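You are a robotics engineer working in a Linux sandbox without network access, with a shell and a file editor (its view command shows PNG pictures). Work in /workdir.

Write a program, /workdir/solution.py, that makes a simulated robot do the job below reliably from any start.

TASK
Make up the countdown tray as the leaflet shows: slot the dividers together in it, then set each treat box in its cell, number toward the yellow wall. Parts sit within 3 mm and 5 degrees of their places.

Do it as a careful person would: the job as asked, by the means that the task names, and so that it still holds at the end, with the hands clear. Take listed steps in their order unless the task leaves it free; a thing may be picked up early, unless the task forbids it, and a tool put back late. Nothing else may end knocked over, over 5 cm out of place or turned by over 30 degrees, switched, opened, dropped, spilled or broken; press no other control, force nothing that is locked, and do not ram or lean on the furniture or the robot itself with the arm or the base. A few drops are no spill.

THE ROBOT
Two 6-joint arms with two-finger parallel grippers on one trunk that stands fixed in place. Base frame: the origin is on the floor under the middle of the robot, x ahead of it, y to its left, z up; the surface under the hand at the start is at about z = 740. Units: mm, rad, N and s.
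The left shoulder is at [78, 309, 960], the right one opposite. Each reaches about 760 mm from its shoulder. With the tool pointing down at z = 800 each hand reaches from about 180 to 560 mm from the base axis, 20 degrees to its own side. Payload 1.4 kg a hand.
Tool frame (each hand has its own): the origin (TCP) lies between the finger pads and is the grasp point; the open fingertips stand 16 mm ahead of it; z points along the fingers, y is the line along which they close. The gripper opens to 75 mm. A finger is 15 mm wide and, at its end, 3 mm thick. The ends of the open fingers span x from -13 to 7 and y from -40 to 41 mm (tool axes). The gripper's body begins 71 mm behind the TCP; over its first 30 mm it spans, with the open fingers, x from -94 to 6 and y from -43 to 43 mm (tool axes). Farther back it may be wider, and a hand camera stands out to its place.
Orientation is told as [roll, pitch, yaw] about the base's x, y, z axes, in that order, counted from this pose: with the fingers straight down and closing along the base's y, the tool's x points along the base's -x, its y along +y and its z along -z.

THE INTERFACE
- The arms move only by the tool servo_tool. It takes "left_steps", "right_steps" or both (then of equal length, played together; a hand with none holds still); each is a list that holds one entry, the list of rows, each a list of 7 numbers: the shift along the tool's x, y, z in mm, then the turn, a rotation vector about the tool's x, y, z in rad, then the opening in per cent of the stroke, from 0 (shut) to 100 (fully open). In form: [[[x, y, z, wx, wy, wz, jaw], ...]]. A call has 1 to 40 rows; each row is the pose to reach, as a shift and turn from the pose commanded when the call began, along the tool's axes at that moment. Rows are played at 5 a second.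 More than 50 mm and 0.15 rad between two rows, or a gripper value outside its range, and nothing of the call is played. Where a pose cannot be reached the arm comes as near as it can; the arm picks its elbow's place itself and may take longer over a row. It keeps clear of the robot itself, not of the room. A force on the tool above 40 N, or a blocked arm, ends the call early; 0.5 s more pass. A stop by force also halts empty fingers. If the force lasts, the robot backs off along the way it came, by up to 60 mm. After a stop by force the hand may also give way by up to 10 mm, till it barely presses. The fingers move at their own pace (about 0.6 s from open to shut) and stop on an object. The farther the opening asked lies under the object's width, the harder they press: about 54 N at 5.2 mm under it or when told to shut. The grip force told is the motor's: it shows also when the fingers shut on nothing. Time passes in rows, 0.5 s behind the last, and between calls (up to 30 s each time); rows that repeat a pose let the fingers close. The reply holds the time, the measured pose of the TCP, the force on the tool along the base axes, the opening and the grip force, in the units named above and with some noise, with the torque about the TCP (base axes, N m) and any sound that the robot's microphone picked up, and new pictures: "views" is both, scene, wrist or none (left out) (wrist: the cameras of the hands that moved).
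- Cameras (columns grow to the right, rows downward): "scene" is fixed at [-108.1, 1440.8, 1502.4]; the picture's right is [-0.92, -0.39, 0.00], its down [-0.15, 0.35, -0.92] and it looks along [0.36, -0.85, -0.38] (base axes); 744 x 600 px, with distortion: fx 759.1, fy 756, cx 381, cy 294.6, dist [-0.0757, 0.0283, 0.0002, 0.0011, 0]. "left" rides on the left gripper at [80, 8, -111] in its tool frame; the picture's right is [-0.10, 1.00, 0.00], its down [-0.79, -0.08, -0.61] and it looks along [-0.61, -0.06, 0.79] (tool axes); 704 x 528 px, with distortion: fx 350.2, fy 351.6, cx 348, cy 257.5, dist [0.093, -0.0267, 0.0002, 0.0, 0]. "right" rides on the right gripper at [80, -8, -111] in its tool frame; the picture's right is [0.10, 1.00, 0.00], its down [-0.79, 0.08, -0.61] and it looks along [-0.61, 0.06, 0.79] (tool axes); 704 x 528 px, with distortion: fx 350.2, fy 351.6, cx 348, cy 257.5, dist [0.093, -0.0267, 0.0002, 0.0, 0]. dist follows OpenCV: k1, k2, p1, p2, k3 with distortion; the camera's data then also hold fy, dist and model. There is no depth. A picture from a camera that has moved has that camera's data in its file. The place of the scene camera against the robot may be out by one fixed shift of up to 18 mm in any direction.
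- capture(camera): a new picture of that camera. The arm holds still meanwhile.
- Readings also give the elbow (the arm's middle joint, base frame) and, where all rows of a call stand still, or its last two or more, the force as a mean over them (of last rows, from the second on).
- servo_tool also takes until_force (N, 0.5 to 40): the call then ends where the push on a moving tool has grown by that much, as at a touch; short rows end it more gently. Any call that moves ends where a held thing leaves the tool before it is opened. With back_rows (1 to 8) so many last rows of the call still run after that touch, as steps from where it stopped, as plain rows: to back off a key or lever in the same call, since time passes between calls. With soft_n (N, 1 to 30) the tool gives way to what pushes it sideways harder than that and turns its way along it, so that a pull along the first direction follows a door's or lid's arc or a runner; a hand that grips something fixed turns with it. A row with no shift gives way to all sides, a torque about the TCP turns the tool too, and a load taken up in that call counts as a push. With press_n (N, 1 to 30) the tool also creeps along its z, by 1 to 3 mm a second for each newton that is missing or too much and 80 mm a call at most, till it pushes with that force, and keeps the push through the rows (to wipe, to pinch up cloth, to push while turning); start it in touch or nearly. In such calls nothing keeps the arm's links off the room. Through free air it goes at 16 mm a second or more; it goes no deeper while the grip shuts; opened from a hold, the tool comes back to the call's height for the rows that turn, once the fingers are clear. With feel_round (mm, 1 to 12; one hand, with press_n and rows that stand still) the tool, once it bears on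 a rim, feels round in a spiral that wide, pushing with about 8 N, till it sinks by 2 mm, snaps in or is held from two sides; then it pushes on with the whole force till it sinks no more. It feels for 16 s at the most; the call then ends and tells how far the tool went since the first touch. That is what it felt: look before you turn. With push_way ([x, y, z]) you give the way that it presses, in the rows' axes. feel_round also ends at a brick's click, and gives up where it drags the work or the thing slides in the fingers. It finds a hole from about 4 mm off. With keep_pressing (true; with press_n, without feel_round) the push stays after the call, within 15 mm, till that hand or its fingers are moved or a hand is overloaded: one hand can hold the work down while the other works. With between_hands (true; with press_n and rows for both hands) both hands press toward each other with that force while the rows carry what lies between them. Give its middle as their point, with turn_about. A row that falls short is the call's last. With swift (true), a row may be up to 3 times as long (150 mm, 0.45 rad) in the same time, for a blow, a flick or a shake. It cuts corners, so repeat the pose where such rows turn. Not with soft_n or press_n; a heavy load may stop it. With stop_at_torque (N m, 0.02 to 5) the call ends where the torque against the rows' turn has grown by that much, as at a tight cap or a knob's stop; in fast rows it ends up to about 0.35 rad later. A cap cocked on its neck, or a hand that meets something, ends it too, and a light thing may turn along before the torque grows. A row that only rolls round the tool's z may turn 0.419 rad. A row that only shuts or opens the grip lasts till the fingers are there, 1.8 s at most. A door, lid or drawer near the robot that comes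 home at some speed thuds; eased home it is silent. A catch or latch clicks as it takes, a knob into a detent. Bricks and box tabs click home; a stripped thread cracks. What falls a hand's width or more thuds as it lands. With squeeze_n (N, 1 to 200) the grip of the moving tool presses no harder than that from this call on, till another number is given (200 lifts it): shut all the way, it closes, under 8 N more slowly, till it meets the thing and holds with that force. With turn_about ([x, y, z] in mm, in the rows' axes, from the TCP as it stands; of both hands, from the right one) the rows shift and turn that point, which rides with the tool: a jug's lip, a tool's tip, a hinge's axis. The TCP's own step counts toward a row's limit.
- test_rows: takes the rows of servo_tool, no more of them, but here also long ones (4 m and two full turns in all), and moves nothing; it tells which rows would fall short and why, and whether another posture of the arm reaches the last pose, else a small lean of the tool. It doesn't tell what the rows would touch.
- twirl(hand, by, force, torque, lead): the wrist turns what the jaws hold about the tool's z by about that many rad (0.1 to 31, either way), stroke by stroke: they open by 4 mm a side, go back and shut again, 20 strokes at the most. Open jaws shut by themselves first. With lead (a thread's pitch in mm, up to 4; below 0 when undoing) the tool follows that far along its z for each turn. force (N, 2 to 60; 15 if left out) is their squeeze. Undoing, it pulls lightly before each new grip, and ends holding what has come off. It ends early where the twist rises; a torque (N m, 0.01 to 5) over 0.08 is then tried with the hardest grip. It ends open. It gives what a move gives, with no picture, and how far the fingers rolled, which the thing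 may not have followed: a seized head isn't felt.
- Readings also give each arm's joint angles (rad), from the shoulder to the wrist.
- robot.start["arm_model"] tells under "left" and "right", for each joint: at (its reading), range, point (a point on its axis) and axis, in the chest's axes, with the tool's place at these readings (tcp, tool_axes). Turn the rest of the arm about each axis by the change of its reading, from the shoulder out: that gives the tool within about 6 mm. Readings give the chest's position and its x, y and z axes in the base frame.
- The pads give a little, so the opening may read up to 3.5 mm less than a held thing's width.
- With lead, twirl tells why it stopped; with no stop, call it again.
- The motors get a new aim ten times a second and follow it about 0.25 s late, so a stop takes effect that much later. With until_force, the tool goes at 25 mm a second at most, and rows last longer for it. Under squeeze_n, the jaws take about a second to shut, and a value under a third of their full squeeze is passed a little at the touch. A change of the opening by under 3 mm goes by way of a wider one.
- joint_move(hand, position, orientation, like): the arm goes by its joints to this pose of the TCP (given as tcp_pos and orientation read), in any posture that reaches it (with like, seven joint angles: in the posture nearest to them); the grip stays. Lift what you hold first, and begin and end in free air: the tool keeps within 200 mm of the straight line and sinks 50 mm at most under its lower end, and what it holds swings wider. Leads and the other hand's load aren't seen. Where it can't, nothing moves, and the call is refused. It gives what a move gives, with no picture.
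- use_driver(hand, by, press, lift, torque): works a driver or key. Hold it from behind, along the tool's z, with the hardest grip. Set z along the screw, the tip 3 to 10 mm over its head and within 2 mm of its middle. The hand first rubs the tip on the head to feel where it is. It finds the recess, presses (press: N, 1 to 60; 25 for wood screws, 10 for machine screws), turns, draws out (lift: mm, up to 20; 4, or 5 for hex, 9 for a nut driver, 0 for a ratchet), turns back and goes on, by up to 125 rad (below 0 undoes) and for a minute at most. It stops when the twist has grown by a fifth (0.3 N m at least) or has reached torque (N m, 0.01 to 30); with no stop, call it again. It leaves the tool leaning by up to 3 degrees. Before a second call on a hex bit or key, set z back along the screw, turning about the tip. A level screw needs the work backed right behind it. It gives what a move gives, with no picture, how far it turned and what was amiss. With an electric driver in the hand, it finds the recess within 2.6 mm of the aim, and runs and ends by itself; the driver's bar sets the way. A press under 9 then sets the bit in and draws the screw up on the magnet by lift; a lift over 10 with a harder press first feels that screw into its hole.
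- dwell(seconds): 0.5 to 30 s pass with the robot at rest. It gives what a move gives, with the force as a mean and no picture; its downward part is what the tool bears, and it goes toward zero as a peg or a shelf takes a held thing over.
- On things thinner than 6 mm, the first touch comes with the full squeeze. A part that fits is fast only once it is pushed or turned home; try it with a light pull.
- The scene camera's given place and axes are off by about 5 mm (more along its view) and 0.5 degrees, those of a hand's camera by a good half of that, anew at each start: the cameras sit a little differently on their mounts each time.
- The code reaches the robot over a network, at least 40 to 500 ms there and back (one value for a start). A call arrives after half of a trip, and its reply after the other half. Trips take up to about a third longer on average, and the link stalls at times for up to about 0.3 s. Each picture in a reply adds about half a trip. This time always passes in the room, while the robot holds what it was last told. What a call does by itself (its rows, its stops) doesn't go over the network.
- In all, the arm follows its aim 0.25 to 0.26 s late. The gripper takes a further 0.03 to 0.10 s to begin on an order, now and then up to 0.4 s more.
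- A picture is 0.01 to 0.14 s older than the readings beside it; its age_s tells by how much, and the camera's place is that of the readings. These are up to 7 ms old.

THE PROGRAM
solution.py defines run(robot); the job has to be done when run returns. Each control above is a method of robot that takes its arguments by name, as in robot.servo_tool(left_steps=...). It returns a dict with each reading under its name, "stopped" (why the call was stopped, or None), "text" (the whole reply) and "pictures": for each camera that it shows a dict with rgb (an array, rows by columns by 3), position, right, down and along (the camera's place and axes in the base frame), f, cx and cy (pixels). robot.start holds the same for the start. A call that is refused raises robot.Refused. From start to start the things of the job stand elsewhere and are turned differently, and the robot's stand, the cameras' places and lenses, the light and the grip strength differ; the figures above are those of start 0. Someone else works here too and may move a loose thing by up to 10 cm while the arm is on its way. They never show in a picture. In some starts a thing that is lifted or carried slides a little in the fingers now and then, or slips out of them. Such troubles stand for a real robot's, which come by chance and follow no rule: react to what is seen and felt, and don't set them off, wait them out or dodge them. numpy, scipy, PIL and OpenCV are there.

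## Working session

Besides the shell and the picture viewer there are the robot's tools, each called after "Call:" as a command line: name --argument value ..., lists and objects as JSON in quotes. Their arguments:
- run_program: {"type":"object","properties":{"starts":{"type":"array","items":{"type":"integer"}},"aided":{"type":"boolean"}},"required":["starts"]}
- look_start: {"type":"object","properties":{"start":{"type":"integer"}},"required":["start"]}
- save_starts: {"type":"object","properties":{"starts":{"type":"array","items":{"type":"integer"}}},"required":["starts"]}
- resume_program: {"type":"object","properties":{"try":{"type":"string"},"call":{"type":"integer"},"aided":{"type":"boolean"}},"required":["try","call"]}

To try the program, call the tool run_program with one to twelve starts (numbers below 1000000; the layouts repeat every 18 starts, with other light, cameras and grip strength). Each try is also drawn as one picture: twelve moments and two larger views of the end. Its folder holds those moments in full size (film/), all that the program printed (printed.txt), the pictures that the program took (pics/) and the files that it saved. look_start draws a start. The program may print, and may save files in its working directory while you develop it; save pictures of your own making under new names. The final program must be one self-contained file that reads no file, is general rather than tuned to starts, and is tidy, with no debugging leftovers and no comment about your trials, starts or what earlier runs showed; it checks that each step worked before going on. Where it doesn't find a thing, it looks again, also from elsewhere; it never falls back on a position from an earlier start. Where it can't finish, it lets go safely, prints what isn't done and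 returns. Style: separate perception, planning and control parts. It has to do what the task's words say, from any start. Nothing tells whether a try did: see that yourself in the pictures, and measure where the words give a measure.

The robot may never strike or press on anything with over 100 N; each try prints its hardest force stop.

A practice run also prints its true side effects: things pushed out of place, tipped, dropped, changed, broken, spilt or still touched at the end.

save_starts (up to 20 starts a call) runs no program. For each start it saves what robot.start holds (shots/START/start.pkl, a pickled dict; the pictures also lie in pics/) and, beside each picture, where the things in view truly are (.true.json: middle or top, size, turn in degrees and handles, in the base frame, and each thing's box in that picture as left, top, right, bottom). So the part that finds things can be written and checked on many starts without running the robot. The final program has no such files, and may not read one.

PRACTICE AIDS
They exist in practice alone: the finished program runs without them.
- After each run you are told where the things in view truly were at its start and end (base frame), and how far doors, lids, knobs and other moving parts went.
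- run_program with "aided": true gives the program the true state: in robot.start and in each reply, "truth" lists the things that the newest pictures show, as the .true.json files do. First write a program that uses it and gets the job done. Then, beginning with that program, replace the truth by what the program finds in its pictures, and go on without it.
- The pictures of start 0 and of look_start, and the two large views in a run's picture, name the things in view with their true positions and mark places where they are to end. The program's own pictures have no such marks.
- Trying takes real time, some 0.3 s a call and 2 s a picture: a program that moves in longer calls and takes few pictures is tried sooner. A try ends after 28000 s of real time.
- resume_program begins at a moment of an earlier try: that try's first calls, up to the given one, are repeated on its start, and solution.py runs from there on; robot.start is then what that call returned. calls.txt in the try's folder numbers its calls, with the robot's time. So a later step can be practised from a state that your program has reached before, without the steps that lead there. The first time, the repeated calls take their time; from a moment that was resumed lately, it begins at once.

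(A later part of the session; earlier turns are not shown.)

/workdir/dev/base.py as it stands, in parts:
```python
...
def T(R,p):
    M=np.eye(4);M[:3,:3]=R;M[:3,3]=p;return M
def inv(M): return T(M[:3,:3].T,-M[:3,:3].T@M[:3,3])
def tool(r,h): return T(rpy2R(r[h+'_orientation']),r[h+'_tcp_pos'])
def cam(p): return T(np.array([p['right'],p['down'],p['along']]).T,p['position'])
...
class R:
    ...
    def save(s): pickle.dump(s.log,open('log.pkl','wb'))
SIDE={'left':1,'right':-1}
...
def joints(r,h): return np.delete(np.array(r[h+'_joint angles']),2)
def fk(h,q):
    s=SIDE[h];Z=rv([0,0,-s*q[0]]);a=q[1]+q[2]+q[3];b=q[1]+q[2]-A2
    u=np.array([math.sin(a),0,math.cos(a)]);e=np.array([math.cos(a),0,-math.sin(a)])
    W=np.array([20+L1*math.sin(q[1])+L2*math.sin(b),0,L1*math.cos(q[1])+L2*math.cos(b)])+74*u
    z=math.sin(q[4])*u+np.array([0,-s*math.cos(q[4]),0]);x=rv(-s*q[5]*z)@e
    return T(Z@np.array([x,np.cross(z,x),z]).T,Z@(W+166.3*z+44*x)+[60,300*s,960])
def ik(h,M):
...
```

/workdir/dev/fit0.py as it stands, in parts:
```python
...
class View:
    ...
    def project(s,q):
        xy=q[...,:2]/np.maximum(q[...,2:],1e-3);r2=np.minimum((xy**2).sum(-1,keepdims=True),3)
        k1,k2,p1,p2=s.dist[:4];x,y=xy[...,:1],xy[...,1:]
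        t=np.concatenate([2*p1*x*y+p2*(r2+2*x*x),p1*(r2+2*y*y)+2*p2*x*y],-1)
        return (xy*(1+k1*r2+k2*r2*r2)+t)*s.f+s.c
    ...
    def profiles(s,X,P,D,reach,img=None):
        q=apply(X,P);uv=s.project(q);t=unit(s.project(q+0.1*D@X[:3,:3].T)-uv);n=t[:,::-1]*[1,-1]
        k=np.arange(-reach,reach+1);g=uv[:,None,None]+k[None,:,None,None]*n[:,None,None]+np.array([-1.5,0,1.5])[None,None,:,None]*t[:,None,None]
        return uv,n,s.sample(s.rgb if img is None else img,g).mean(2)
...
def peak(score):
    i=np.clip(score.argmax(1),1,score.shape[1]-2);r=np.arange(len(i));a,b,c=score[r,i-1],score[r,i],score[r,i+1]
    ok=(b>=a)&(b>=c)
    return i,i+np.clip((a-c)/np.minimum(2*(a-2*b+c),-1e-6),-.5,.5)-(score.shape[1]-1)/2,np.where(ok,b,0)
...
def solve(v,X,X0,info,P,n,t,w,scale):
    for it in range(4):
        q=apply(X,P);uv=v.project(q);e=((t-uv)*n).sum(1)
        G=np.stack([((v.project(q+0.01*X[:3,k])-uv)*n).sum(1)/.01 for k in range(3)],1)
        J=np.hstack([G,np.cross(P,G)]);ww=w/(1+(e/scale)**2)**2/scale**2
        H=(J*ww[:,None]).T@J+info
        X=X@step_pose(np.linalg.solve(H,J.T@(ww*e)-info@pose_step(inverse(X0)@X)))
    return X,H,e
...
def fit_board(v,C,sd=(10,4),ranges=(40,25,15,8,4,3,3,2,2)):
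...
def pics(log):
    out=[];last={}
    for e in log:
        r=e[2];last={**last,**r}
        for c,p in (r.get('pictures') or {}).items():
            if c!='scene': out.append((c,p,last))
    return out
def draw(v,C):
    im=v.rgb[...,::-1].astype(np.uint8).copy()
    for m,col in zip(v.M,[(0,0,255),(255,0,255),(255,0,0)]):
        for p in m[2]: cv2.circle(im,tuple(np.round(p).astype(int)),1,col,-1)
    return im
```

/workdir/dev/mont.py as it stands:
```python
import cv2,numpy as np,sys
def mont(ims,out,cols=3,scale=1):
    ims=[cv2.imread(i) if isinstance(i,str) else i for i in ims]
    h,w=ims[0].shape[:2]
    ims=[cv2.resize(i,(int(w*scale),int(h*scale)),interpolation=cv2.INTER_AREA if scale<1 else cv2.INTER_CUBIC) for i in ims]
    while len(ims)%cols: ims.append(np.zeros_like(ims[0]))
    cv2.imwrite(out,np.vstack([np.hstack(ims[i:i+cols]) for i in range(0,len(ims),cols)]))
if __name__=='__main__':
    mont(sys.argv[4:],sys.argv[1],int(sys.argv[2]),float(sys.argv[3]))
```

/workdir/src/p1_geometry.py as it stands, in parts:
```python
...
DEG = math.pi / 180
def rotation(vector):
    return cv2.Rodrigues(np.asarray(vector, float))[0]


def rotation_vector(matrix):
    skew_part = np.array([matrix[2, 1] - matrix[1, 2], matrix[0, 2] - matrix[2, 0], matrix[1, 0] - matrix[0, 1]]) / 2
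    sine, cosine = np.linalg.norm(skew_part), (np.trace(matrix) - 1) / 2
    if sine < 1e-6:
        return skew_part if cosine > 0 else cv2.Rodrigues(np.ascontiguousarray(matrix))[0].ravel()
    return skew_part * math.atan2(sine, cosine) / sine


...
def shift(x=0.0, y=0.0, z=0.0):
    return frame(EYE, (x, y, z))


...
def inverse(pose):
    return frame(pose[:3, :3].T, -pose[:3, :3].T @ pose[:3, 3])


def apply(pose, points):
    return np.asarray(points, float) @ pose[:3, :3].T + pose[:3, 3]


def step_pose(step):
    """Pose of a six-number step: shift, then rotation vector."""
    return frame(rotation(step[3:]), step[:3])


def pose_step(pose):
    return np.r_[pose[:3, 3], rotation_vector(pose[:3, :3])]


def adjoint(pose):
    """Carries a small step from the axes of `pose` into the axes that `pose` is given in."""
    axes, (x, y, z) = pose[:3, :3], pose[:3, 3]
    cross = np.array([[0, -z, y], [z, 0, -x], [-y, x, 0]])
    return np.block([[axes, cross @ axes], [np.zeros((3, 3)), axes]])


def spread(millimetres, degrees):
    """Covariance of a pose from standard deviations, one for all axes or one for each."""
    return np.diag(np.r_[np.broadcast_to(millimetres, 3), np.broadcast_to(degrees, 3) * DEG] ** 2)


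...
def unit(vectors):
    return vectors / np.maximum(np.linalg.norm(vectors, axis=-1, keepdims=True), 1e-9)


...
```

```bash
cd /workdir; cat > dev/t4.py <<'E'
exec(open('/workdir/dev/fit0.py').read())
import time
out={};ims=[]
for run,tr in [('003_start15',(480,95)),('004_start12',(480,45))]:
    L=pics(pickle.load(open(f'runs/{run}/log.pkl','rb')));B=shift(*tr,746);out[run]=[];prev={}
    for i,(c,p,r) in enumerate(L[2:]):
        v=View(p);C0=inverse(B)@base.cam(p);t0=time.time()
        best=None
        for Ci in [C0]+([C0@prev[c]] if c in prev else []):
            C,H=fit_board(v,Ci);sc=(np.abs(v.e)<.5).sum()
            if best is None or sc>best[0]: best=(sc,C,v.M,v.e)
        sc,C,v.M,v.e=best
        good=(np.abs(v.e)<.5).mean()
        Mt=base.tool(r,c);mount=inverse(Mt)@base.cam(p);E=inverse(Mt)@B@C@inverse(mount)
        print(i,c,[len(m[0]) for m in v.M],round(good,2),np.median(np.abs(v.e)).round(2),E[:3,3].round(1),(rotation_vector(E[:3,:3])/DEG).round(2),base.joints(r,c).round(2))
        if good>.6: out[run].append((c,base.cam(p),Mt,base.joints(r,c),B@C));prev[c]=inverse(C0)@C
        if i%10==3: ims.append(draw(v,C))
pickle.dump(out,open('dev/poses.pkl','wb'));mont(ims[:6],'pics/a.png',3,.9)
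E
python3 dev/t4.py
```

```text
0 left [88, 98, 809] 0.92 0.16 [0.2 0.9 5.1] [-3.37 -0.55 -1.95] [-0.01  0.45  1.58  1.12  1.57 -0.01]
1 left [73, 60, 866] 0.89 0.17 [-0.2  0.4  4.6] [-3.36 -0.66 -1.93] [0.04 0.7  1.38 1.06 1.57 0.04]
2 left [149, 65, 1101] 0.9 0.17 [-2.9  0.9  6. ] [-3.42 -2.   -1.92] [0.45 0.79 1.03 1.31 1.57 0.45]
3 left [139, 60, 948] 0.91 0.15 [-2.1  2.4  5.1] [-3.87 -0.77 -2.02] [0.46 0.93 0.98 1.24 1.57 0.12]
4 left [92, 39, 627] 0.94 0.14 [-0.6 -1.2  5.3] [-3.66 -0.5  -1.65] [0.44 0.96 0.99 1.01 1.58 0.09]
5 left [90, 35, 498] 0.93 0.15 [2.1 2.6 3.1] [-2.04  2.92 -2.04] [ 0.53  0.98  0.99  1.18  1.57 -1.03]
6 left [142, 55, 674] 0.92 0.15 [-0.4  1.3  2.5] [-1.8   2.89 -1.73] [ 0.46  0.84  1.05  1.25  1.57 -1.12]
7 left [137, 62, 597] 0.89 0.18 [-0.2  3.3  4. ] [-3.84  0.68 -1.97] [ 0.53  0.88  1.19  1.07  1.57 -0.26]
8 left [119, 41, 393] 0.85 0.2 [-1.9  1.8  6.3] [-3.39 -2.06 -1.93] [0.53 0.86 1.26 0.87 1.65 0.53]
9 left [121, 64, 474] 0.88 0.17 [ 2.  -1.1  5.8] [-0.61  3.12 -1.77] [ 0.17  0.67  1.52  0.87  1.14 -1.39]
10 left [49, 78, 749] 0.95 0.17 [ 0.5 -0.9  7. ] [-1.58 -3.19 -1.69] [0.03 0.5  1.53 1.12 1.57 1.07]
11 left [143, 67, 988] 0.9 0.18 [-1.2  1.4  5.2] [-3.48 -1.21 -1.91] [0.24 0.71 1.26 1.16 1.57 0.23]
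12 left [127, 74, 1003] 0.91 0.19 [-1.2  1.5  5.2] [-3.5  -1.19 -1.93] [0.24 0.71 1.26 1.16 1.57 0.23]
13 left [135, 75, 1014] 0.91 0.19 [-1.1  1.1  5.4] [-3.51 -1.19 -1.91] [0.24 0.71 1.27 1.16 1.57 0.23]
14 left [142, 75, 963] 0.9 0.19 [-1.3  1.1  5.3] [-3.5  -1.23 -1.91] [0.24 0.71 1.27 1.16 1.57 0.23]
0 left [108, 91, 573] 0.85 0.17 [3.5 0.2 4.3] [-1.57  1.61  0.37] [ 0.45  0.08  2.28  0.2   1.67 -0.04]
1 left [154, 95, 678] 0.85 0.16 [ 2.8 -2.   3.1] [-1.11  2.16  0.22] [ 0.41  0.56  1.61  0.66  1.54 -0.32]
2 left [146, 107, 501] 0.91 0.13 [ 2.9 -1.8  2.7] [-0.62  2.48  0.04] [ 0.4   0.58  1.5   0.87  1.42 -0.6 ]
3 left [160, 129, 541] 0.92 0.13 [ 4.3 -1.7  2.5] [-0.57  2.39 -0.04] [ 0.43  0.36  1.49  1.02  1.53 -0.6 ]
4 left [128, 150, 354] 0.94 0.13 [ 1.4 -3.6  4.4] [ 1.23  1.8  -0.56] [-0.1   0.65  1.27  1.26  0.97 -1.5 ]
5 left [113, 72, 787] 0.93 0.17 [-0.4 -0.9  2.7] [-2.21 -0.24 -0.13] [0.27 0.7  1.17 1.3  1.52 0.76]
6 left [159, 88, 1057] 0.91 0.17 [2.  0.2 2.7] [-2.15  1.23 -0.02] [0.48 0.73 0.96 1.35 1.59 0.19]
7 left [121, 87, 576] 0.92 0.15 [0.2 1.3 5.2] [-2.52 -0.53  0.63] [0.73 0.47 1.43 0.96 1.84 0.93]
8 left [125, 128, 489] 0.9 0.15 [-1.6  0.5  4.9] [-2.09 -1.52  0.92] [0.95 0.26 1.67 1.04 2.06 1.25]
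9 left [123, 83, 546] 0.87 0.18 [ 2.9 -1.8  3.9] [-1.82  1.01  0.44] [0.3  0.15 2.11 0.39 1.65 0.28]
10 left [152, 117, 593] 0.96 0.13 [ 4.  -3.1  2. ] [ 0.45  2.44 -0.36] [ 0.29  0.63  1.08  1.32  1.34 -1.07]
11 left [97, 111, 394] 0.87 0.16 [-1.9 -0.5  4.8] [-1.79 -1.89  0.78] [0.93 0.48 1.35 1.28 2.06 1.44]
12 left [146, 84, 1146] 0.91 0.17 [ 1.7 -1.4  3.3] [-2.47  0.1   0.07] [0.34 0.75 0.95 1.41 1.48 0.63]
13 left [138, 58, 476] 0.88 0.15 [ 5.1 -1.1  2.3] [-0.05  2.68 -0.35] [ 0.44  0.86  1.08  1.12  1.39 -0.86]
14 left [157, 153, 763] 0.93 0.14 [ 2.8 -3.8  3.5] [-0.3   2.3  -0.16] [ 0.12  0.3   1.72  0.82  1.3  -0.66]
15 left [136, 133, 493] 0.88 0.15 [4.2 0.6 3.6] [-1.36  2.25  0.23] [ 0.64  0.56  1.54  0.73  1.63 -0.26]
16 left [148, 129, 500] 0.94 0.13 [ 2.5 -3.6  3.6] [ 0.43  2.3  -0.42] [ 0.08  0.39  1.57  1.04  1.14 -1.03]
17 left [159, 149, 813] 0.92 0.13 [3.7 0.6 2.9] [-1.56  1.82  0.16] [ 0.5   0.21  1.74  0.87  1.59 -0.12]
18 left [93, 61, 676] 0.91 0.16 [2.9 0.3 3.8] [-2.    1.53  0.12] [0.48 0.86 0.99 1.04 1.61 0.12]
19 left [94, 58, 676] 0.91 0.17 [3.3 0.4 3.5] [-2.03  1.51  0.14] [0.49 0.88 0.97 1.05 1.62 0.13]
20 left [96, 58, 675] 0.91 0.16 [ 3.3 -1.3  3.7] [-2.03  1.49  0.32] [0.48 0.88 0.97 1.05 1.62 0.13]
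21 left [95, 60, 661] 0.92 0.16 [ 3.3 -2.2  3.8] [-2.02  1.55  0.37] [0.47 0.87 0.98 1.04 1.61 0.12]
22 left [89, 62, 671] 0.92 0.17 [ 3.6 -2.1  3.7] [-1.98  1.59  0.36] [0.46 0.85 1.01 1.02 1.6  0.1 ]
23 left [87, 64, 679] 0.91 0.16 [ 3.8 -2.1  4. ] [-1.96  1.62  0.32] [0.44 0.84 1.01 1.01 1.58 0.09]
24 left [93, 65, 677] 0.92 0.16 [ 3.7 -0.6  3.7] [-1.96  1.62  0.19] [0.44 0.83 1.02 1.   1.58 0.09]
25 left [87, 66, 687] 0.91 0.15 [3.3 0.4 3.6] [-1.99  1.57  0.09] [0.45 0.84 1.   1.02 1.59 0.1 ]
26 left [88, 62, 690] 0.92 0.16 [3.1 0.4 3.9] [-2.01  1.55  0.11] [0.47 0.86 0.98 1.04 1.61 0.12]
27 left [94, 60, 664] 0.91 0.16 [3.1 0.5 3.6] [-2.    1.54  0.12] [0.48 0.87 0.98 1.05 1.62 0.13]
28 right [127, 109, 545] 0.87 0.17 [ 2.7  4.7 -2.4] [-0.61 -1.84 -1.81] [ 0.61  0.65  1.15  1.14  1.61 -0.06]
29 right [56, 99, 412] 0.88 0.17 [ 3.5  4.3 -4.2] [-1.12 -1.53 -1.73] [0.69 0.35 1.9  0.44 1.83 0.28]
30 right [81, 79, 238] 0.82 0.2 [ 3.8  3.1 -3.5] [-1.04 -1.49 -1.79] [0.71 0.58 1.65 0.41 1.83 0.29]
31 right [99, 77, 996] 0.92 0.16 [ 7.9  3.4 -3.1] [-1.96 -0.51 -2.02] [0.56 0.81 0.9  1.28 1.61 1.14]
32 right [100, 70, 969] 0.91 0.16 [ 6.9  4.5 -2.3] [-1.74 -1.19 -2.01] [0.52 0.99 0.58 1.44 1.58 0.74]
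33 right [97, 88, 225] 0.79 0.18 [ 2.5  2.9 -3.3] [ 0.16 -1.71 -2.15] [ 0.63  0.56  1.64  0.48  1.49 -0.36]
34 right [123, 97, 422] 0.84 0.2 [ 1.4  4.5 -0.7] [-0.09 -1.91 -1.75] [ 0.67  0.82  0.85  1.37  1.58 -0.31]
35 right [136, 111, 535] 0.88 0.17 [ 3.4  5.8 -1.9] [-0.87 -1.62 -1.69] [0.71 0.59 1.19 1.15 1.7  0.15]
36 right [71, 94, 587] 0.91 0.16 [ 3.9  5.6 -2.9] [-1.15 -1.63 -2.14] [0.58 0.58 1.41 0.9  1.6  0.28]
37 right [112, 127, 559] 0.89 0.16 [ 9.7  2.9 -2.8] [-1.33 -0.04 -1.14] [0.93 0.59 1.27 1.17 2.1  1.42]
38 right [101, 96, 290] 0.81 0.2 [ 1.3  5.3 -2.6] [-0.07 -1.83 -2.31] [ 0.64  0.49  1.59  0.71  1.52 -0.34]
39 right [125, 100, 686] 0.89 0.18 [ 2.7  4.6 -1.5] [-0.61 -2.04 -2.18] [ 0.46  0.92  0.81  1.36  1.47 -0.09]
40 right [108, 102, 291] 0.91 0.19 [ 0.4  3.2 -2.4] [ 0.4  -1.76 -2.63] [ 0.45  0.57  1.4   0.91  1.24 -0.7 ]
41 right [130, 113, 490] 0.88 0.15 [ 8.4  4.3 -4.2] [-1.55 -0.46 -1.51] [0.87 0.33 1.72 0.77 2.03 1.13]
42 right [101, 102, 204] 0.83 0.21 [ 0.2  5.  -3.7] [ 0.17 -1.74 -2.78] [ 0.5   0.24  1.97  0.42  1.26 -0.49]
43 right [128, 72, 861] 0.84 0.2 [ 4.6  5.2 -2.1] [-1.61 -1.58 -1.89] [0.5  0.82 1.01 1.25 1.62 0.44]
44 right [76, 126, 399] 0.87 0.16 [ 3.  5. -5.] [-0.95 -1.84 -2.14] [0.56 0.02 2.   0.57 1.55 0.17]
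45 right [90, 82, 521] 0.86 0.19 [ 4.3  5.9 -3.3] [-1.28 -1.67 -2.09] [0.56 0.66 1.25 0.94 1.62 0.25]
46 right [96, 82, 530] 0.86 0.19 [ 4.5  2.9 -1.1] [-1.53 -1.13 -1.65] [0.68 0.93 1.04 1.03 1.68 0.66]
47 right [93, 80, 454] 0.86 0.19 [ 4.6  3.  -1. ] [-1.49 -1.12 -1.72] [0.68 0.96 1.05 1.   1.68 0.67]
48 right [49, 80, 545] 0.85 0.18 [ 4.7  4.5 -2.5] [-1.53 -1.37 -1.88] [0.56 0.78 1.38 0.84 1.66 0.55]
```

```bash
cd /workdir; cat > dev/t5.py <<'E'
exec(open('/workdir/dev/fit0.py').read())
from scipy.optimize import least_squares
out=pickle.load(open('dev/poses.pkl','rb'))
def lever(h,q):
    M=base.fk(h,q);s=base.SIDE[h];Z=rotation([0,0,s*q[0]]);com=Z@(M[:3,3]-110*M[:3,2]-44*M[:3,0]-[60,300*s,960]);W=Z@(M[:3,3]-166.3*M[:3,2]-44*M[:3,0]-[60,300*s,960])
    a=q[1]+q[2]+q[3];el=20+264*math.sin(q[1]);j4=W[0]-74*math.sin(a)
    return np.array([0,(com[0]+el*0.7)/700,(com[0]-el)/250,(com[0]-j4)/100,com[1]/50,0])
for run,D in out.items():
  for h in ['left','right']:
    d=[x for x in D if x[0]==h]
    if not d: continue
    if run[:3]=='004' and h=='left': d=d[:19]
    Q=[base.ik(h,x[2]) for x in d];mount=np.mean([inverse(x[2])@x[1] for x in d],0)
    u,_,vt=np.linalg.svd(mount[:3,:3]);mount[:3,:3]=u@vt
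    dirs=[np.sign(Q[i]-Q[i-1]) if i else np.zeros(6) for i in range(len(Q))]
    for mode in range(4):
        def res(p,prior=True):
            r=[]
            for x,q,dr in zip(d,Q,dirs):
                q=base.ik(h,x[1]@inverse(mount))
                Tt=base.fk(h,q+p[:6]+(p[12:18]*lever(h,q) if mode>0 else 0)-(p[18:24]*dr if mode>1 else 0))
                if mode>2: Tt=shift(60,300*base.SIDE[h],960)@step_pose(p[24:30])@shift(-60,-300*base.SIDE[h],-960)@Tt
                e=pose_step(inverse(Tt)@x[4]@inverse(mount@step_pose(p[6:12])));r.append(np.r_[e[:3],e[3:]*200])
            r=np.ravel(r)
            return np.r_[r,p[:6]*3,p[6:9]*.05,p[9:12]*30,p[12:24]*10,p[24:27]*.1,p[27:]*20] if prior else r.reshape(-1,6)
        s=least_squares(res,np.zeros(30),x_scale='jac');r=res(s.x,False);p=s.x
        print(run,h,mode,'rms',r[:,:3].std(0).round(2),(r[:,3:].std(0)/200/DEG).round(2),'off',(p[:6]/DEG).round(1),'mount',p[6:9].round(1),(p[9:12]/DEG).round(1))
        if mode>1: print('      sag',(p[12:18]/DEG).round(2),'lash',(p[18:24]*1000).round(1),p[24:27].round(1),(p[27:]/DEG).round(2))
E
python3 dev/t5.py
```

```text
003_start15 left 0 rms [1.19 1.19 0.35] [0.21 0.11 0.12] off [ 1.1  0.1 -0.2 -0.1  3.4  2.9] mount [ 0.7 -3.6  3.6] [-0.1  0.2  0.1]
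003_start15 left 1 rms [1.16 1.11 0.37] [0.21 0.09 0.12] off [ 1.1 -0.4  1.4 -0.2  3.5  2.9] mount [ 0.7 -3.5  3.3] [-0.   0.2  0.1]
003_start15 left 2 rms [0.75 0.85 0.37] [0.2  0.1  0.07] off [ 1.1 -0.2  1.6 -0.5  3.5  2.9] mount [ 0.4 -2.9  1.9] [0.  0.2 0.1]
      sag [ 0.    0.5  -1.67  0.87  0.48 -0.  ] lash [ 3.1  0.2 -0.5 -0.7 -1.3  0.5] [0. 0. 0.] [0. 0. 0.]
003_start15 left 3 rms [0.11 0.23 0.18] [0.04 0.05 0.05] off [ 0.8 -0.   1.  -0.5  3.3  2.7] mount [ 0.4 -2.9  2.3] [-0.3  0.2  0.1]
      sag [ 0.    0.71 -0.02  0.55 -0.49 -0.  ] lash [ 2.7  0.3  0.1 -0.  -0.3  0.4] [ 2.4 -3.1 -1.5] [-0.2  -1.07 -0.02]
004_start12 left 0 rms [1.11 1.43 1.01] [0.16 0.18 0.14] off [ 0.4  1.  -1.3  1.8  1.8  0.2] mount [-2.7 -1.3  2.2] [0.1 0.1 0. ]
004_start12 left 1 rms [0.8  1.14 0.68] [0.16 0.18 0.14] off [ 0.4  1.7 -3.2  1.7  1.8  0.3] mount [-2.6 -1.1  1.3] [0.3 0.1 0. ]
004_start12 left 2 rms [0.67 0.91 0.53] [0.13 0.18 0.12] off [ 0.4  1.6 -3.2  1.7  1.8  0.3] mount [-2.6 -1.1  0.7] [0.2 0.  0.1]
      sag [ 0.   -0.52  1.6  -0.19  0.79 -0.  ] lash [ 2.3  0.2 -1.1 -0.1  0.1  1.2] [0. 0. 0.] [0. 0. 0.]
004_start12 left 3 rms [0.38 0.45 0.27] [0.06 0.05 0.09] off [ 0.4  0.3 -0.8  2.1  1.6  0.4] mount [-2.4 -1.9  0.8] [-0.  -0.   0.1]
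      sag [-0.    0.79  0.34  0.47 -0.57  0.  ] lash [ 1.5  0.2 -0.2  0.3 -0.1 -0. ] [ 5.4 -2.5 -4.1] [-0.12 -1.08 -0.01]
004_start12 right 0 rms [1.02 1.26 1.3 ] [0.23 0.11 0.17] off [ 0.3 -0.9  1.3 -1.7 -0.6 -1.5] mount [ 1.7 -3.9 -4.3] [-0.5  0.2 -0.2]
004_start12 right 1 rms [0.93 1.11 0.65] [0.23 0.13 0.16] off [ 0.3 -2.3  3.7 -1.8 -0.6 -1.8] mount [ 2.6 -5.5 -2.4] [-0.5  0.  -0. ]
004_start12 right 2 rms [0.86 0.97 0.64] [0.24 0.14 0.14] off [ 0.3 -1.9  3.8 -1.8 -0.6 -1.8] mount [ 2.6 -4.9 -2.9] [-0.6  0.   0. ]
      sag [ 0.    0.95 -2.24  1.15  0.55  0.  ] lash [ 1.3 -0.3  0.4 -0.3  1.3 -0.8] [0. 0. 0.] [0. 0. 0.]
004_start12 right 3 rms [0.21 0.26 0.15] [0.05 0.03 0.04] off [-0.2  0.7 -0.3 -1.7 -1.4 -1.9] mount [ 2.2 -1.7 -3.9] [-0.2  0.2  0.1]
      sag [0.   0.52 0.2  0.31 0.41 0.  ] lash [ 2.3  0.  -0.1 -0.1  0.7  0.5] [-6.9 -1.  -1. ] [-0.1  -1.45 -0.01]
```

```bash
cd /workdir/runs/003_start15/pics; python3 -c "
import cv2,sys,numpy as np;sys.path.insert(0,'/workdir/dev')
from mont import mont
def c(f): 
    a=cv2.imread(f)[190:528,60:680].astype(float);return (255*np.clip(a/170,0,1)**.9).astype(np.uint8)
mont([c('002_left.png'),c('086_left.png'),c('089_left.png'),c('093_left.png')],'/workdir/pics/a.png',2,1.6)"
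```

```text
(no output)
```

View /workdir/pics/a.png

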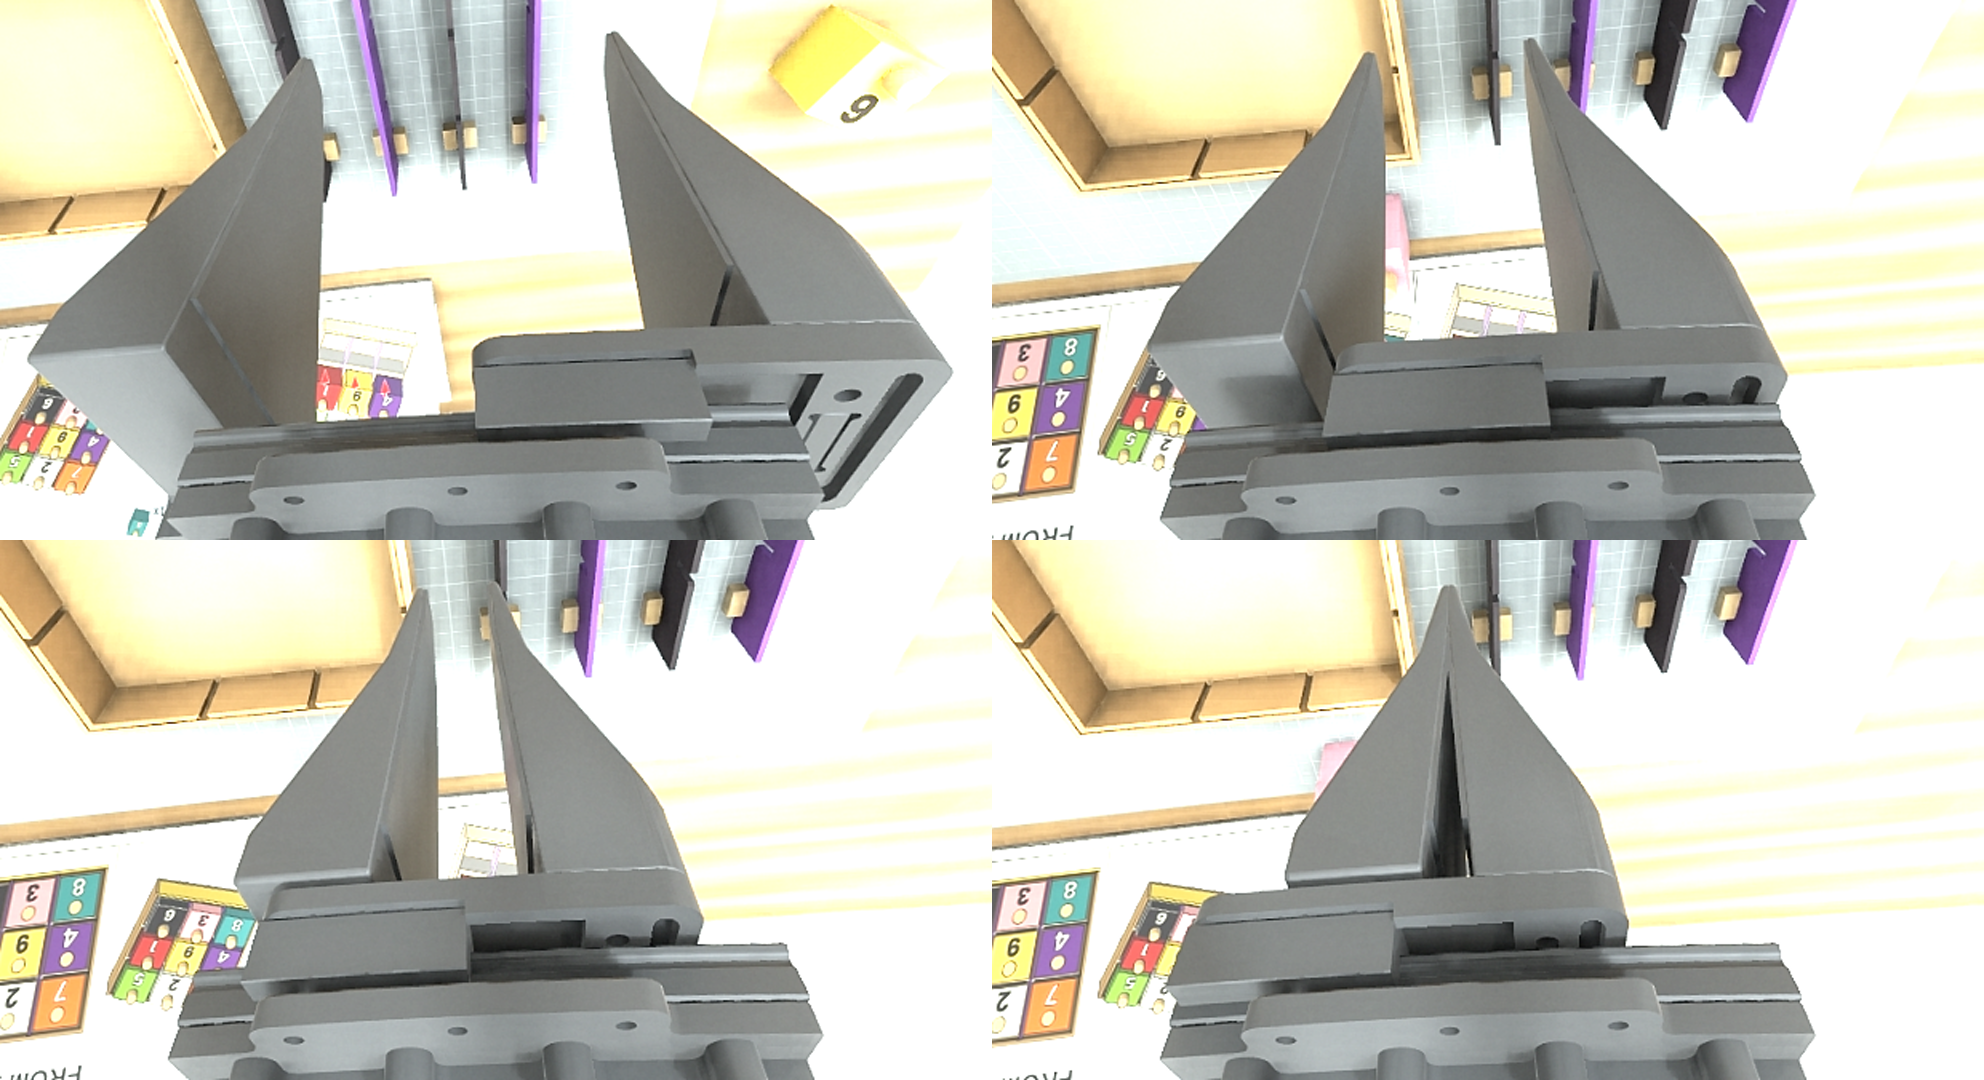

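```bash
cd /workdir; cat > dev/t6.py <<'E'
exec(open('/workdir/dev/fit0.py').read())
from scipy.optimize import least_squares
L=pics(pickle.load(open('runs/003_start15/log.pkl','rb')))
K=np.array([[350.2,0,348],[0,351.6,257.5],[0,0,1]]);DIST=np.array([0.093,-0.0267,0.0002,0,0])
def rays(uv): return np.c_[cv2.undistortPoints(np.array(uv,float).reshape(-1,1,2),K,DIST).reshape(-1,2),np.ones(len(uv))]
c,p,r=L[-1];M0=inverse(base.tool(r,c))@base.cam(p);print(M0)
# picked: [open75, 38, 15.1, 0] in zoomed panel coords
def un(x,y): return [(x%992+.5)/1.6-.5+60,(y%541+.5)/1.6-.5+190]
G=[75,38,15.1,0]
F={'tipA':(-1,[(305,57),(1369,52),(423,589),None]),'tipB':(1,[(612,32),(1529,39),(493,581),None]),
 'baseInA':(-1,[(163,348),(1282,337),(368,872),(1419,869)]),'baseOutA':(-1,[(28,358),(1150,347),(237,876),(1287,876)]),
 'kneeA':(-1,[(48,324),(1169,301),(251,829),(1301,826)]),
 'baseInB':(1,[(770,322),(1617,328),(540,872),(1472,873)]),'baseOutB':(1,[(915,320),(1752,327),(672,869),(1608,871)]),
 'armTop':(1,[(692,351),(1546,363),(466,907),(1393,912)]),'pad':(1,[(728,265),(1596,271),(529,815),(1463,820)])}
def res(x,show=False):
    M=M0@step_pose(np.r_[0,0,0,x[:3]]);M[:3,3]+=x[3:6];out=[]
    for i,(k,(s,U)) in enumerate(F.items()):
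        P=x[6+3*i:9+3*i];e=[]
        for g,u in zip(G,U):
            if u: e+=list(View(p).project(apply(inverse(M),P+[0,s*g/2,0]))-un(*u))
        out+=e
        if show: print(k,P.round(1),np.round(e,1))
    A,B=x[6:9],x[9:12]
    return np.r_[out,x[:3]/(.3*DEG)*.5,(A+B)/2*10-np.array([65,0,160]),(A[[0,2]]-B[[0,2]])*2]
s=least_squares(res,np.r_[np.zeros(6),np.tile([6,0,-20],len(F))],x_scale='jac');res(s.x,True);print(s.x[:3]/DEG,s.x[3:6])
M=M0@step_pose(np.r_[0,0,0,s.x[:3]]);M[:3,3]+=s.x[3:6];np.save('dev/M15.npy',M)
# rectify the finger face plane
ims=[]
for idx in [2,-4,-1]:
    v=View(L[idx][1]);Y,Z=np.meshgrid(np.arange(-70,70,.2),np.arange(25,-80,-.2));P=np.stack([np.full(Y.shape,6.5),Y,Z],-1)
    uv=v.project(apply(inverse(M),P)).astype(np.float32);im=cv2.remap(np.clip(v.rgb[...,::-1]*1.5,0,255).astype(np.uint8),uv,None,cv2.INTER_CUBIC)
    for y in range(-70,70,10): im[::4,(y+70)*5]=(0,0,255)
    for z in range(20,-80,-10): im[(25-z)*5,::4]=(0,0,255)
    ims.append(im)
mont(ims,'pics/a.png',3,1)
E
python3 dev/t6.py
```

```text
[[  -0.099   -0.788   -0.608   79.914]
 [   0.995   -0.077   -0.062    9.68 ]
 [   0.002   -0.611    0.792 -112.86 ]
 [   0.       0.       0.       1.   ]]
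tipA [ 6.6 -1.4 16. ] [ 0.4  0.8  0.3 -0.1 -0.6 -0.2]
tipB [ 6.4  1.4 16. ] [ 0.2 -1.   0.3 -0.8 -0.6  1.3]
baseInA [  7.4  -5.4 -61.5] [-0.8  0.9  0.9  0.3  1.9 -0.2 -2.1 -0.9]
baseOutA [  8.  -24.2 -61.2] [-0.6  0.3  0.6 -0.9  1.6  1.8 -1.6 -1.2]
kneeA [ 11.6 -22.1 -56.8] [-0.8 -6.4 -0.5  0.1  2.6  3.7 -1.3  2.6]
baseInB [  9.2   3.  -64.4] [ 0.3 -1.3 -0.4 -0.9 -1.3  0.3  1.3  2. ]
baseOutB [  7.3  21.  -64. ] [-0.6 -0.5  1.  -1.2  0.1  0.6 -0.6  1.2]
armTop [  7.8  -7.4 -67.7] [ 1.8  1.7 -2.8 -1.4 -2.1  0.1  3.1 -0.4]
pad [  7.3   2.3 -54.3] [ 1.2 -1.  -1.6 -0.2 -2.5  1.1  2.8  0.1]
[0.097 0.787 0.578] [ 0.498 -3.117  6.1  ]
```

View /workdir/pics/a.png

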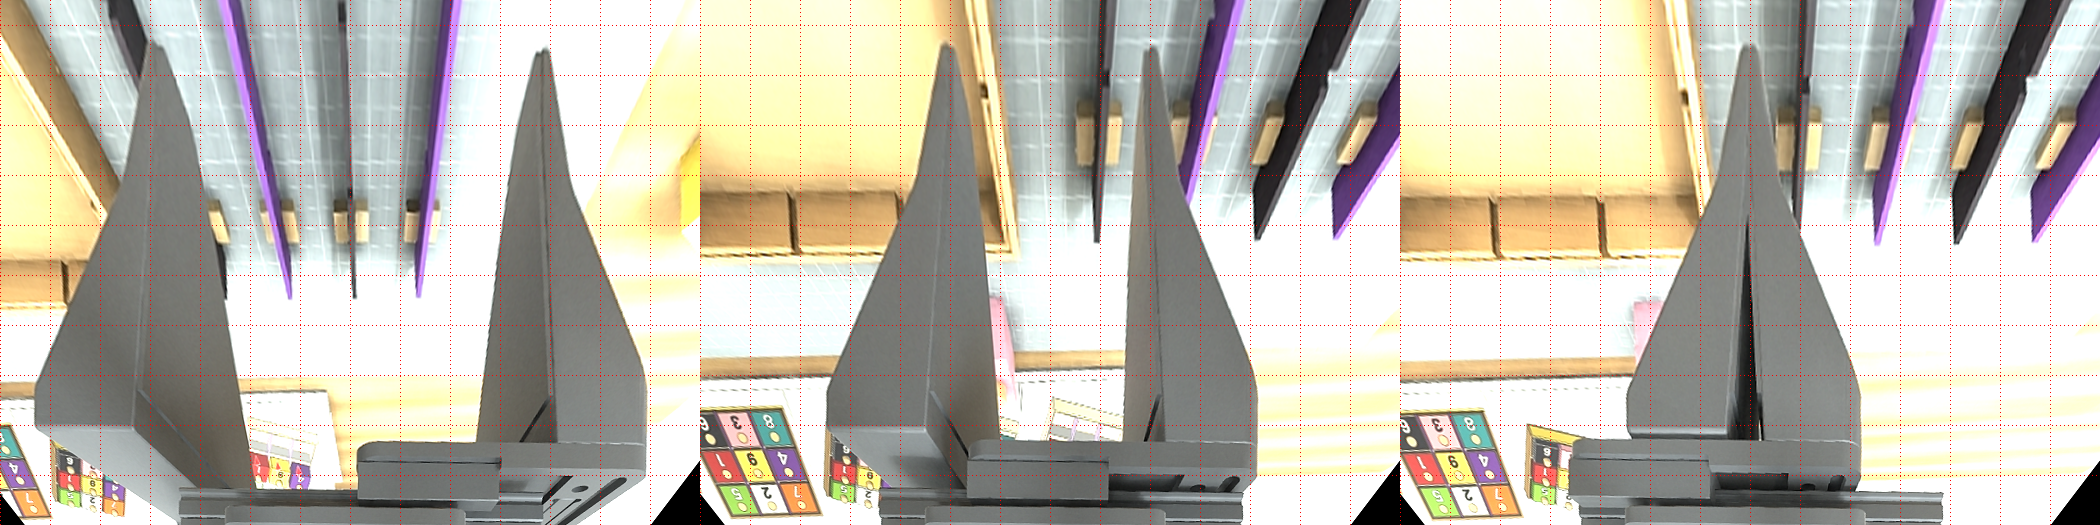

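```bash
cd /workdir; cat > dev/t7.py <<'E'
exec(open('/workdir/dev/fit0.py').read())
from scipy.optimize import least_squares
def model(m,gap,side):
    P=[];D=[];I=[]
    for k,s in enumerate([-1,1]):
        y=m[4*k:4*k+4];sg=s*side
        for j,(z0,y0,z1,y1) in enumerate([(13,y[0],-9,y[1]),(-15,y[2],-46,y[3])]):
            n=12 if j==0 else 16;f=(np.arange(n)+.5)/n
            p=np.c_[np.full(n,6.5),sg*(gap/2+y0+(y1-y0)*f),z0+(z1-z0)*f];d=unit(np.array([0,sg*(y1-y0),z1-z0]))*sg
            P.append(p);D.append(np.tile(d,(n,1)))
        for dy in (.9,1.5): P.append([[6.5,sg*(gap/2+m[8]+dy),16]]);D.append([[0,1,0]])
    return np.vstack(P),np.vstack(D)
def match(v,X,P,D,R):
    uv,n,pr=v.profiles(X,P,D,R+3);L=pr.sum(-1);sat=(pr.max(-1)-pr.min(-1))/(L+30)
    g=(L[:,4:-2]-L[:,2:-4])+.3*(L[:,5:-1]-L[:,1:-5])
    i,off,st=peak(g*np.where((sat[:,:-6]<.08)&(L[:,:-6]<.7*v.level),1,.01));r=np.arange(len(i))
    return st>80,n,uv+n*off[:,None]
def fit_mount(v,M0,gap,side,m):
    X=X0=inverse(M0);A=adjoint(M0);info=np.linalg.inv(A@spread([3,3,5],.3)@A.T);P,D=model(m,gap,side);v.level=np.percentile(v.rgb.sum(-1),70)
    for R in (30,20,12,6,3,2,2):
        ok,n,t=match(v,X,P,D,R);X,H,e=solve(v,X,X0,info,P[ok],n[ok],t[ok],np.ones(ok.sum())*.3,max(R/3,.5))
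    return inverse(X),ok,n,t,e
m=np.array([2.6,6.3,8,21.5,2.4,6,7.7,20.7,0])
L=pics(pickle.load(open('runs/003_start15/log.pkl','rb')));L4=pics(pickle.load(open('runs/004_start12/log.pkl','rb')))
groups=[[L[i] for i in (2,3,7,9,-4,-3,-2,-1)],[L4[i] for i in (-1,-2,-3,-4,-6,-8)]]
for s in range(18):
    d=pickle.load(open(f'shots/{s}/start.pkl','rb'))
    for h in ('left','right'): groups.append([(h,d['pictures'][h],d)])
for it in range(3):
    obs=[];Ms=[];N0=[]
    for gi,g in enumerate(groups):
        for k,(h,p,r) in enumerate(g):
            M0=inverse(base.tool(r,h))@base.cam(p);v=View(p);gap=r[h+'_finger_gap']
            M,ok,n,t,e=fit_mount(v,M0,gap,base.SIDE[h],m)
            if it==2: print(gi,h,gap,ok.sum(),(np.abs(e)<.5).sum(),(M[:3,3]-[80,8*base.SIDE[h],-111.5]).round(1),(rotation_vector(M0[:3,:3].T@M[:3,:3])/DEG).round(2))
            if k==0: Ms.append(M);N0.append(M0)
            obs.append((gi,v,gap,base.SIDE[h],ok,n,t))
    def res(x):
        out=[];MM=[M@step_pose(x[9+6*i:15+6*i]) for i,M in enumerate(Ms)]
        for gi,v,gap,side,ok,n,t in obs:
            P,_=model(x[:9],gap,side);out.append(((v.project(apply(inverse(MM[gi]),P))-t)*n).sum(1)[ok]*2)
        for M,M0 in zip(MM,N0): out.append(pose_step(inverse(M0)@M)/[3,3,5,.3*DEG,.3*DEG,.3*DEG])
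        return np.concatenate(out)
    if it<2:
        s=least_squares(res,np.r_[m,np.zeros(6*len(Ms))],x_scale='jac',loss='soft_l1',max_nfev=8);m=s.x[:9];print(m)
print(np.mean([M[:3,3]-M0[:3,3] for M,M0 in zip(Ms,N0)],0),np.std([M[:3,3]-M0[:3,3] for M,M0 in zip(Ms,N0)],0))
E
python3 dev/t7.py
```

```text
[ 2.6  6.3  8.  21.5  2.4  6.   7.7 20.7  0. ]
[ 2.6  6.3  8.  21.5  2.4  6.   7.7 20.7  0. ]
0 left 75.1 44 36 [0.5 0.6 2.5] [-0.03 -0.03 -0.05]
0 left 75.1 49 35 [0.5 0.4 3.2] [-0.04  0.02  0.07]
0 left 75.1 48 44 [0.6 0.4 3.6] [-0.09  0.1   0.14]
0 left 75.1 48 42 [0.3 0.4 4. ] [-0.07  0.1   0.19]
0 left 38.0 45 34 [-0.2  0.4  3.8] [0.   0.04 0.08]
0 left 15.1 40 24 [1.6 0.4 0.9] [-0.01  0.    0.03]
0 left 4.1 31 22 [ 2.4  0.6 -0.6] [0.03 0.02 0.07]
0 left 0.0 46 36 [2.7 0.6 1.3] [0.03 0.07 0.12]
1 right 0.0 13 7 [-0.   1.3 -0.4] [-0.01  0.01 -0.02]
1 right 0.0 0 0 [ 0.8  0.1 -0.4] [0. 0. 0.]
1 right 0.0 0 0 [ 0.4  0.3 -0.3] [ 0. -0.  0.]
1 right 75.1 21 17 [0.6 2.1 2.3] [0.07 0.04 0.03]
1 right 75.1 51 43 [ 2.6  2.8 -1.5] [-0.01  0.09  0.06]
1 right 75.1 9 7 [ 2.1  1.7 -0.8] [ 0.01  0.04 -0.02]
2 left 75.0 43 42 [-1.8 -1.1 -0.6] [-0.   -0.02  0.07]
3 right 75.0 54 53 [-1.  -0.9  4. ] [-0.1  -0.02  0.07]
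4 left 75.0 45 41 [ 4.1  2.2 -1.5] [-0.01  0.11  0.17]
5 right 75.0 43 39 [-4.5  2.8 -0.7] [-0.08  0.04 -0.09]
6 left 75.1 43 41 [-0.4 -1.3 -0.5] [0.06 0.02 0.1 ]
7 right 75.1 44 41 [-0.7  0.3  2.5] [-0.01 -0.02  0.  ]
8 left 75.1 44 40 [-0.2 -2.2  0.9] [-0.07 -0.07  0.06]
9 right 75.1 53 51 [-0.9 -0.5  3.9] [-0.06 -0.08 -0.12]
10 left 75.0 32 32 [ 0.5  0.5 -1.5] [-0.05 -0.01  0.02]
11 right 75.0 54 54 [ 1.9  0.2 -0.3] [-0.04  0.03  0.03]
12 left 75.0 54 50 [-3.7 -1.4  3.6] [-0.07  0.12  0.28]
13 right 75.0 57 51 [-2.2 -4.2 -2.1] [ 0.03 -0.12 -0.06]
14 left 74.9 56 51 [-3.   0.1  3.8] [-0.12  0.09  0.14]
15 right 74.9 54 46 [-2.9  0.4  7.7] [-0.14  0.02  0.05]
16 left 75.0 53 53 [-2.8 -1.4 -1.7] [-0.07  0.02  0.04]
17 right 75.0 50 50 [-0.2  1.7  1.2] [-0.03  0.   -0.07]
18 left 75.1 43 40 [-5.1  2.1  5.1] [-0.06  0.05 -0.06]
19 right 75.1 56 51 [-5.4  3.1  4.4] [-0.06 -0.08 -0.33]
20 left 75.0 47 42 [ 1.   1.2 -3.1] [0.03 0.16 0.25]
21 right 75.0 53 52 [-1.2  3.2  2.7] [-0.09  0.11  0.11]
22 left 75.0 42 41 [ 2.5 -1.1 -1.1] [0.05 0.04 0.1 ]
23 right 75.0 52 49 [-0.3 -1.8 -1. ] [-0.02 -0.13 -0.15]
24 left 75.0 48 46 [-0.2  1.1 -4. ] [ 0.02 -0.01 -0.08]
25 right 75.0 60 52 [-2.4  0.8 -2. ] [-0.02  0.02 -0.09]
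26 left 75.1 40 39 [ 0.5 -2.3  0.5] [ 0.01 -0.08  0.02]
27 right 75.1 51 49 [ 2.9  2.5 -2.1] [-0.04  0.09  0.  ]
28 left 74.9 46 43 [ 3.9 -0.9 -1.4] [0.07 0.07 0.15]
29 right 74.9 55 52 [ 4.7 -0.8 -0.9] [ 0.05 -0.02 -0.01]
30 left 74.9 37 35 [ 0.  -2.1  0.2] [-0.03 -0.02  0.06]
31 right 74.9 56 55 [0.  0.8 1.3] [-0.05  0.06  0.13]
32 left 75.1 45 40 [-0.1  0.7  4.1] [-0.04  0.01  0.04]
33 right 75.1 53 52 [ 0.4 -1.9  1.4] [0.02 0.01 0.15]
34 left 74.9 49 49 [-0.3 -1.3  0.4] [-0.01 -0.02  0.1 ]
35 right 74.9 40 40 [ 1.2 -0.8  3.3] [-0.03  0.01  0.09]
36 left 74.9 47 46 [ 2.7 -0.  -0.9] [0.06 0.1  0.16]
37 right 74.9 53 53 [ 0.9  3.4 -0.1] [ 0.02 -0.04 -0.24]
[-0.443  0.003  1.372] [2.367 1.799 2.523]
```

```bash
cd /workdir; python3 - <<'E'
s=open('dev/t7.py').read()
s=s.replace("""        s=least_squares(res,np.r_[m,np.zeros(6*len(Ms))],x_scale='jac',loss='soft_l1',max_nfev=8);m=s.x[:9];print(m)""","""        x=np.r_[m,np.zeros(6*len(Ms))]
        for _ in range(3):
            r0=res(x);J=np.stack([(res(x+1e-4*e)-r0)/1e-4 for e in np.eye(len(x))],1);w=1/(1+(r0/2)**2)
            x=x-np.linalg.solve((J*w[:,None]).T@J+1e-3*np.eye(len(x)),J.T@(w*r0))
        m=x[:9];print(m)""").replace("for it in range(3)","for it in range(4)").replace("it<2","it<3").replace("if it==2","if it==3 and gi<8").replace("(sat[:,:-6]<.08)&(L[:,:-6]<.7*v.level)","(sat[:,:-6]<.13)&(L[:,:-6]<.75*v.level)")
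open('dev/t7.py','w').write(s)
E
python3 dev/t7.py
```

```text
[ 1.852  5.748  7.785 20.839  2.426  6.315  8.261 21.242  2.319]
[ 1.371  5.29   6.989 20.063  1.973  5.897  7.481 20.464 23.057]
[ 1.151  5.111  6.595 19.678  1.839  5.801  7.194 20.194 49.819]
0 left 75.1 46 39 [-0.7  1.   3.6] [-0.08 -0.02 -0.04]
0 left 75.1 47 37 [-0.6  0.8  3.7] [-0.06 -0.   -0.  ]
0 left 75.1 48 43 [-0.5  0.7  4.2] [-0.12  0.08  0.08]
0 left 75.1 49 42 [-0.5  0.7  3.9] [-0.09  0.06  0.08]
0 left 38.0 39 30 [-0.   0.7  1.7] [-0.06 -0.02 -0.03]
0 left 15.1 32 29 [ 1.3  0.9 -1. ] [-0.02  0.02  0.05]
0 left 4.1 30 29 [ 1.1  1.  -1. ] [0.   0.03 0.06]
0 left 0.0 45 32 [1.4 0.8 1.1] [-0.    0.18  0.24]
1 right 0.0 31 31 [ 0.8  2.2 -0. ] [-0.05  0.06  0.01]
1 right 0.0 47 46 [ 2.   2.1 -1.9] [0.03 0.11 0.07]
1 right 0.0 50 49 [ 1.3  2.1 -0.7] [0.01 0.1  0.06]
1 right 75.1 48 47 [ 1.4  2.2 -0.4] [-0.09  0.06  0.02]
1 right 75.1 55 53 [ 1.4  2.3 -0.6] [-0.08  0.1   0.08]
1 right 75.1 56 55 [ 1.4  2.1 -0.5] [-0.06  0.15  0.19]
2 left 75.0 42 41 [-2.8 -0.7  0.1] [-0.05 -0.01  0.05]
3 right 75.0 54 54 [-2.1 -1.3  4.7] [-0.11  0.01  0.14]
4 left 75.0 44 43 [ 3.2  2.6 -1.5] [-0.02  0.13  0.18]
5 right 75.0 54 54 [-6.   2.3  1.3] [-0.1  -0.02 -0.19]
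6 left 75.1 43 42 [-1.4 -0.9  0.2] [0.01 0.03 0.08]
7 right 75.1 40 39 [-1.4 -0.2  1.8] [-0.01 -0.01  0.01]
[-1.436  0.011  1.909] [2.351 1.752 2.491]
```

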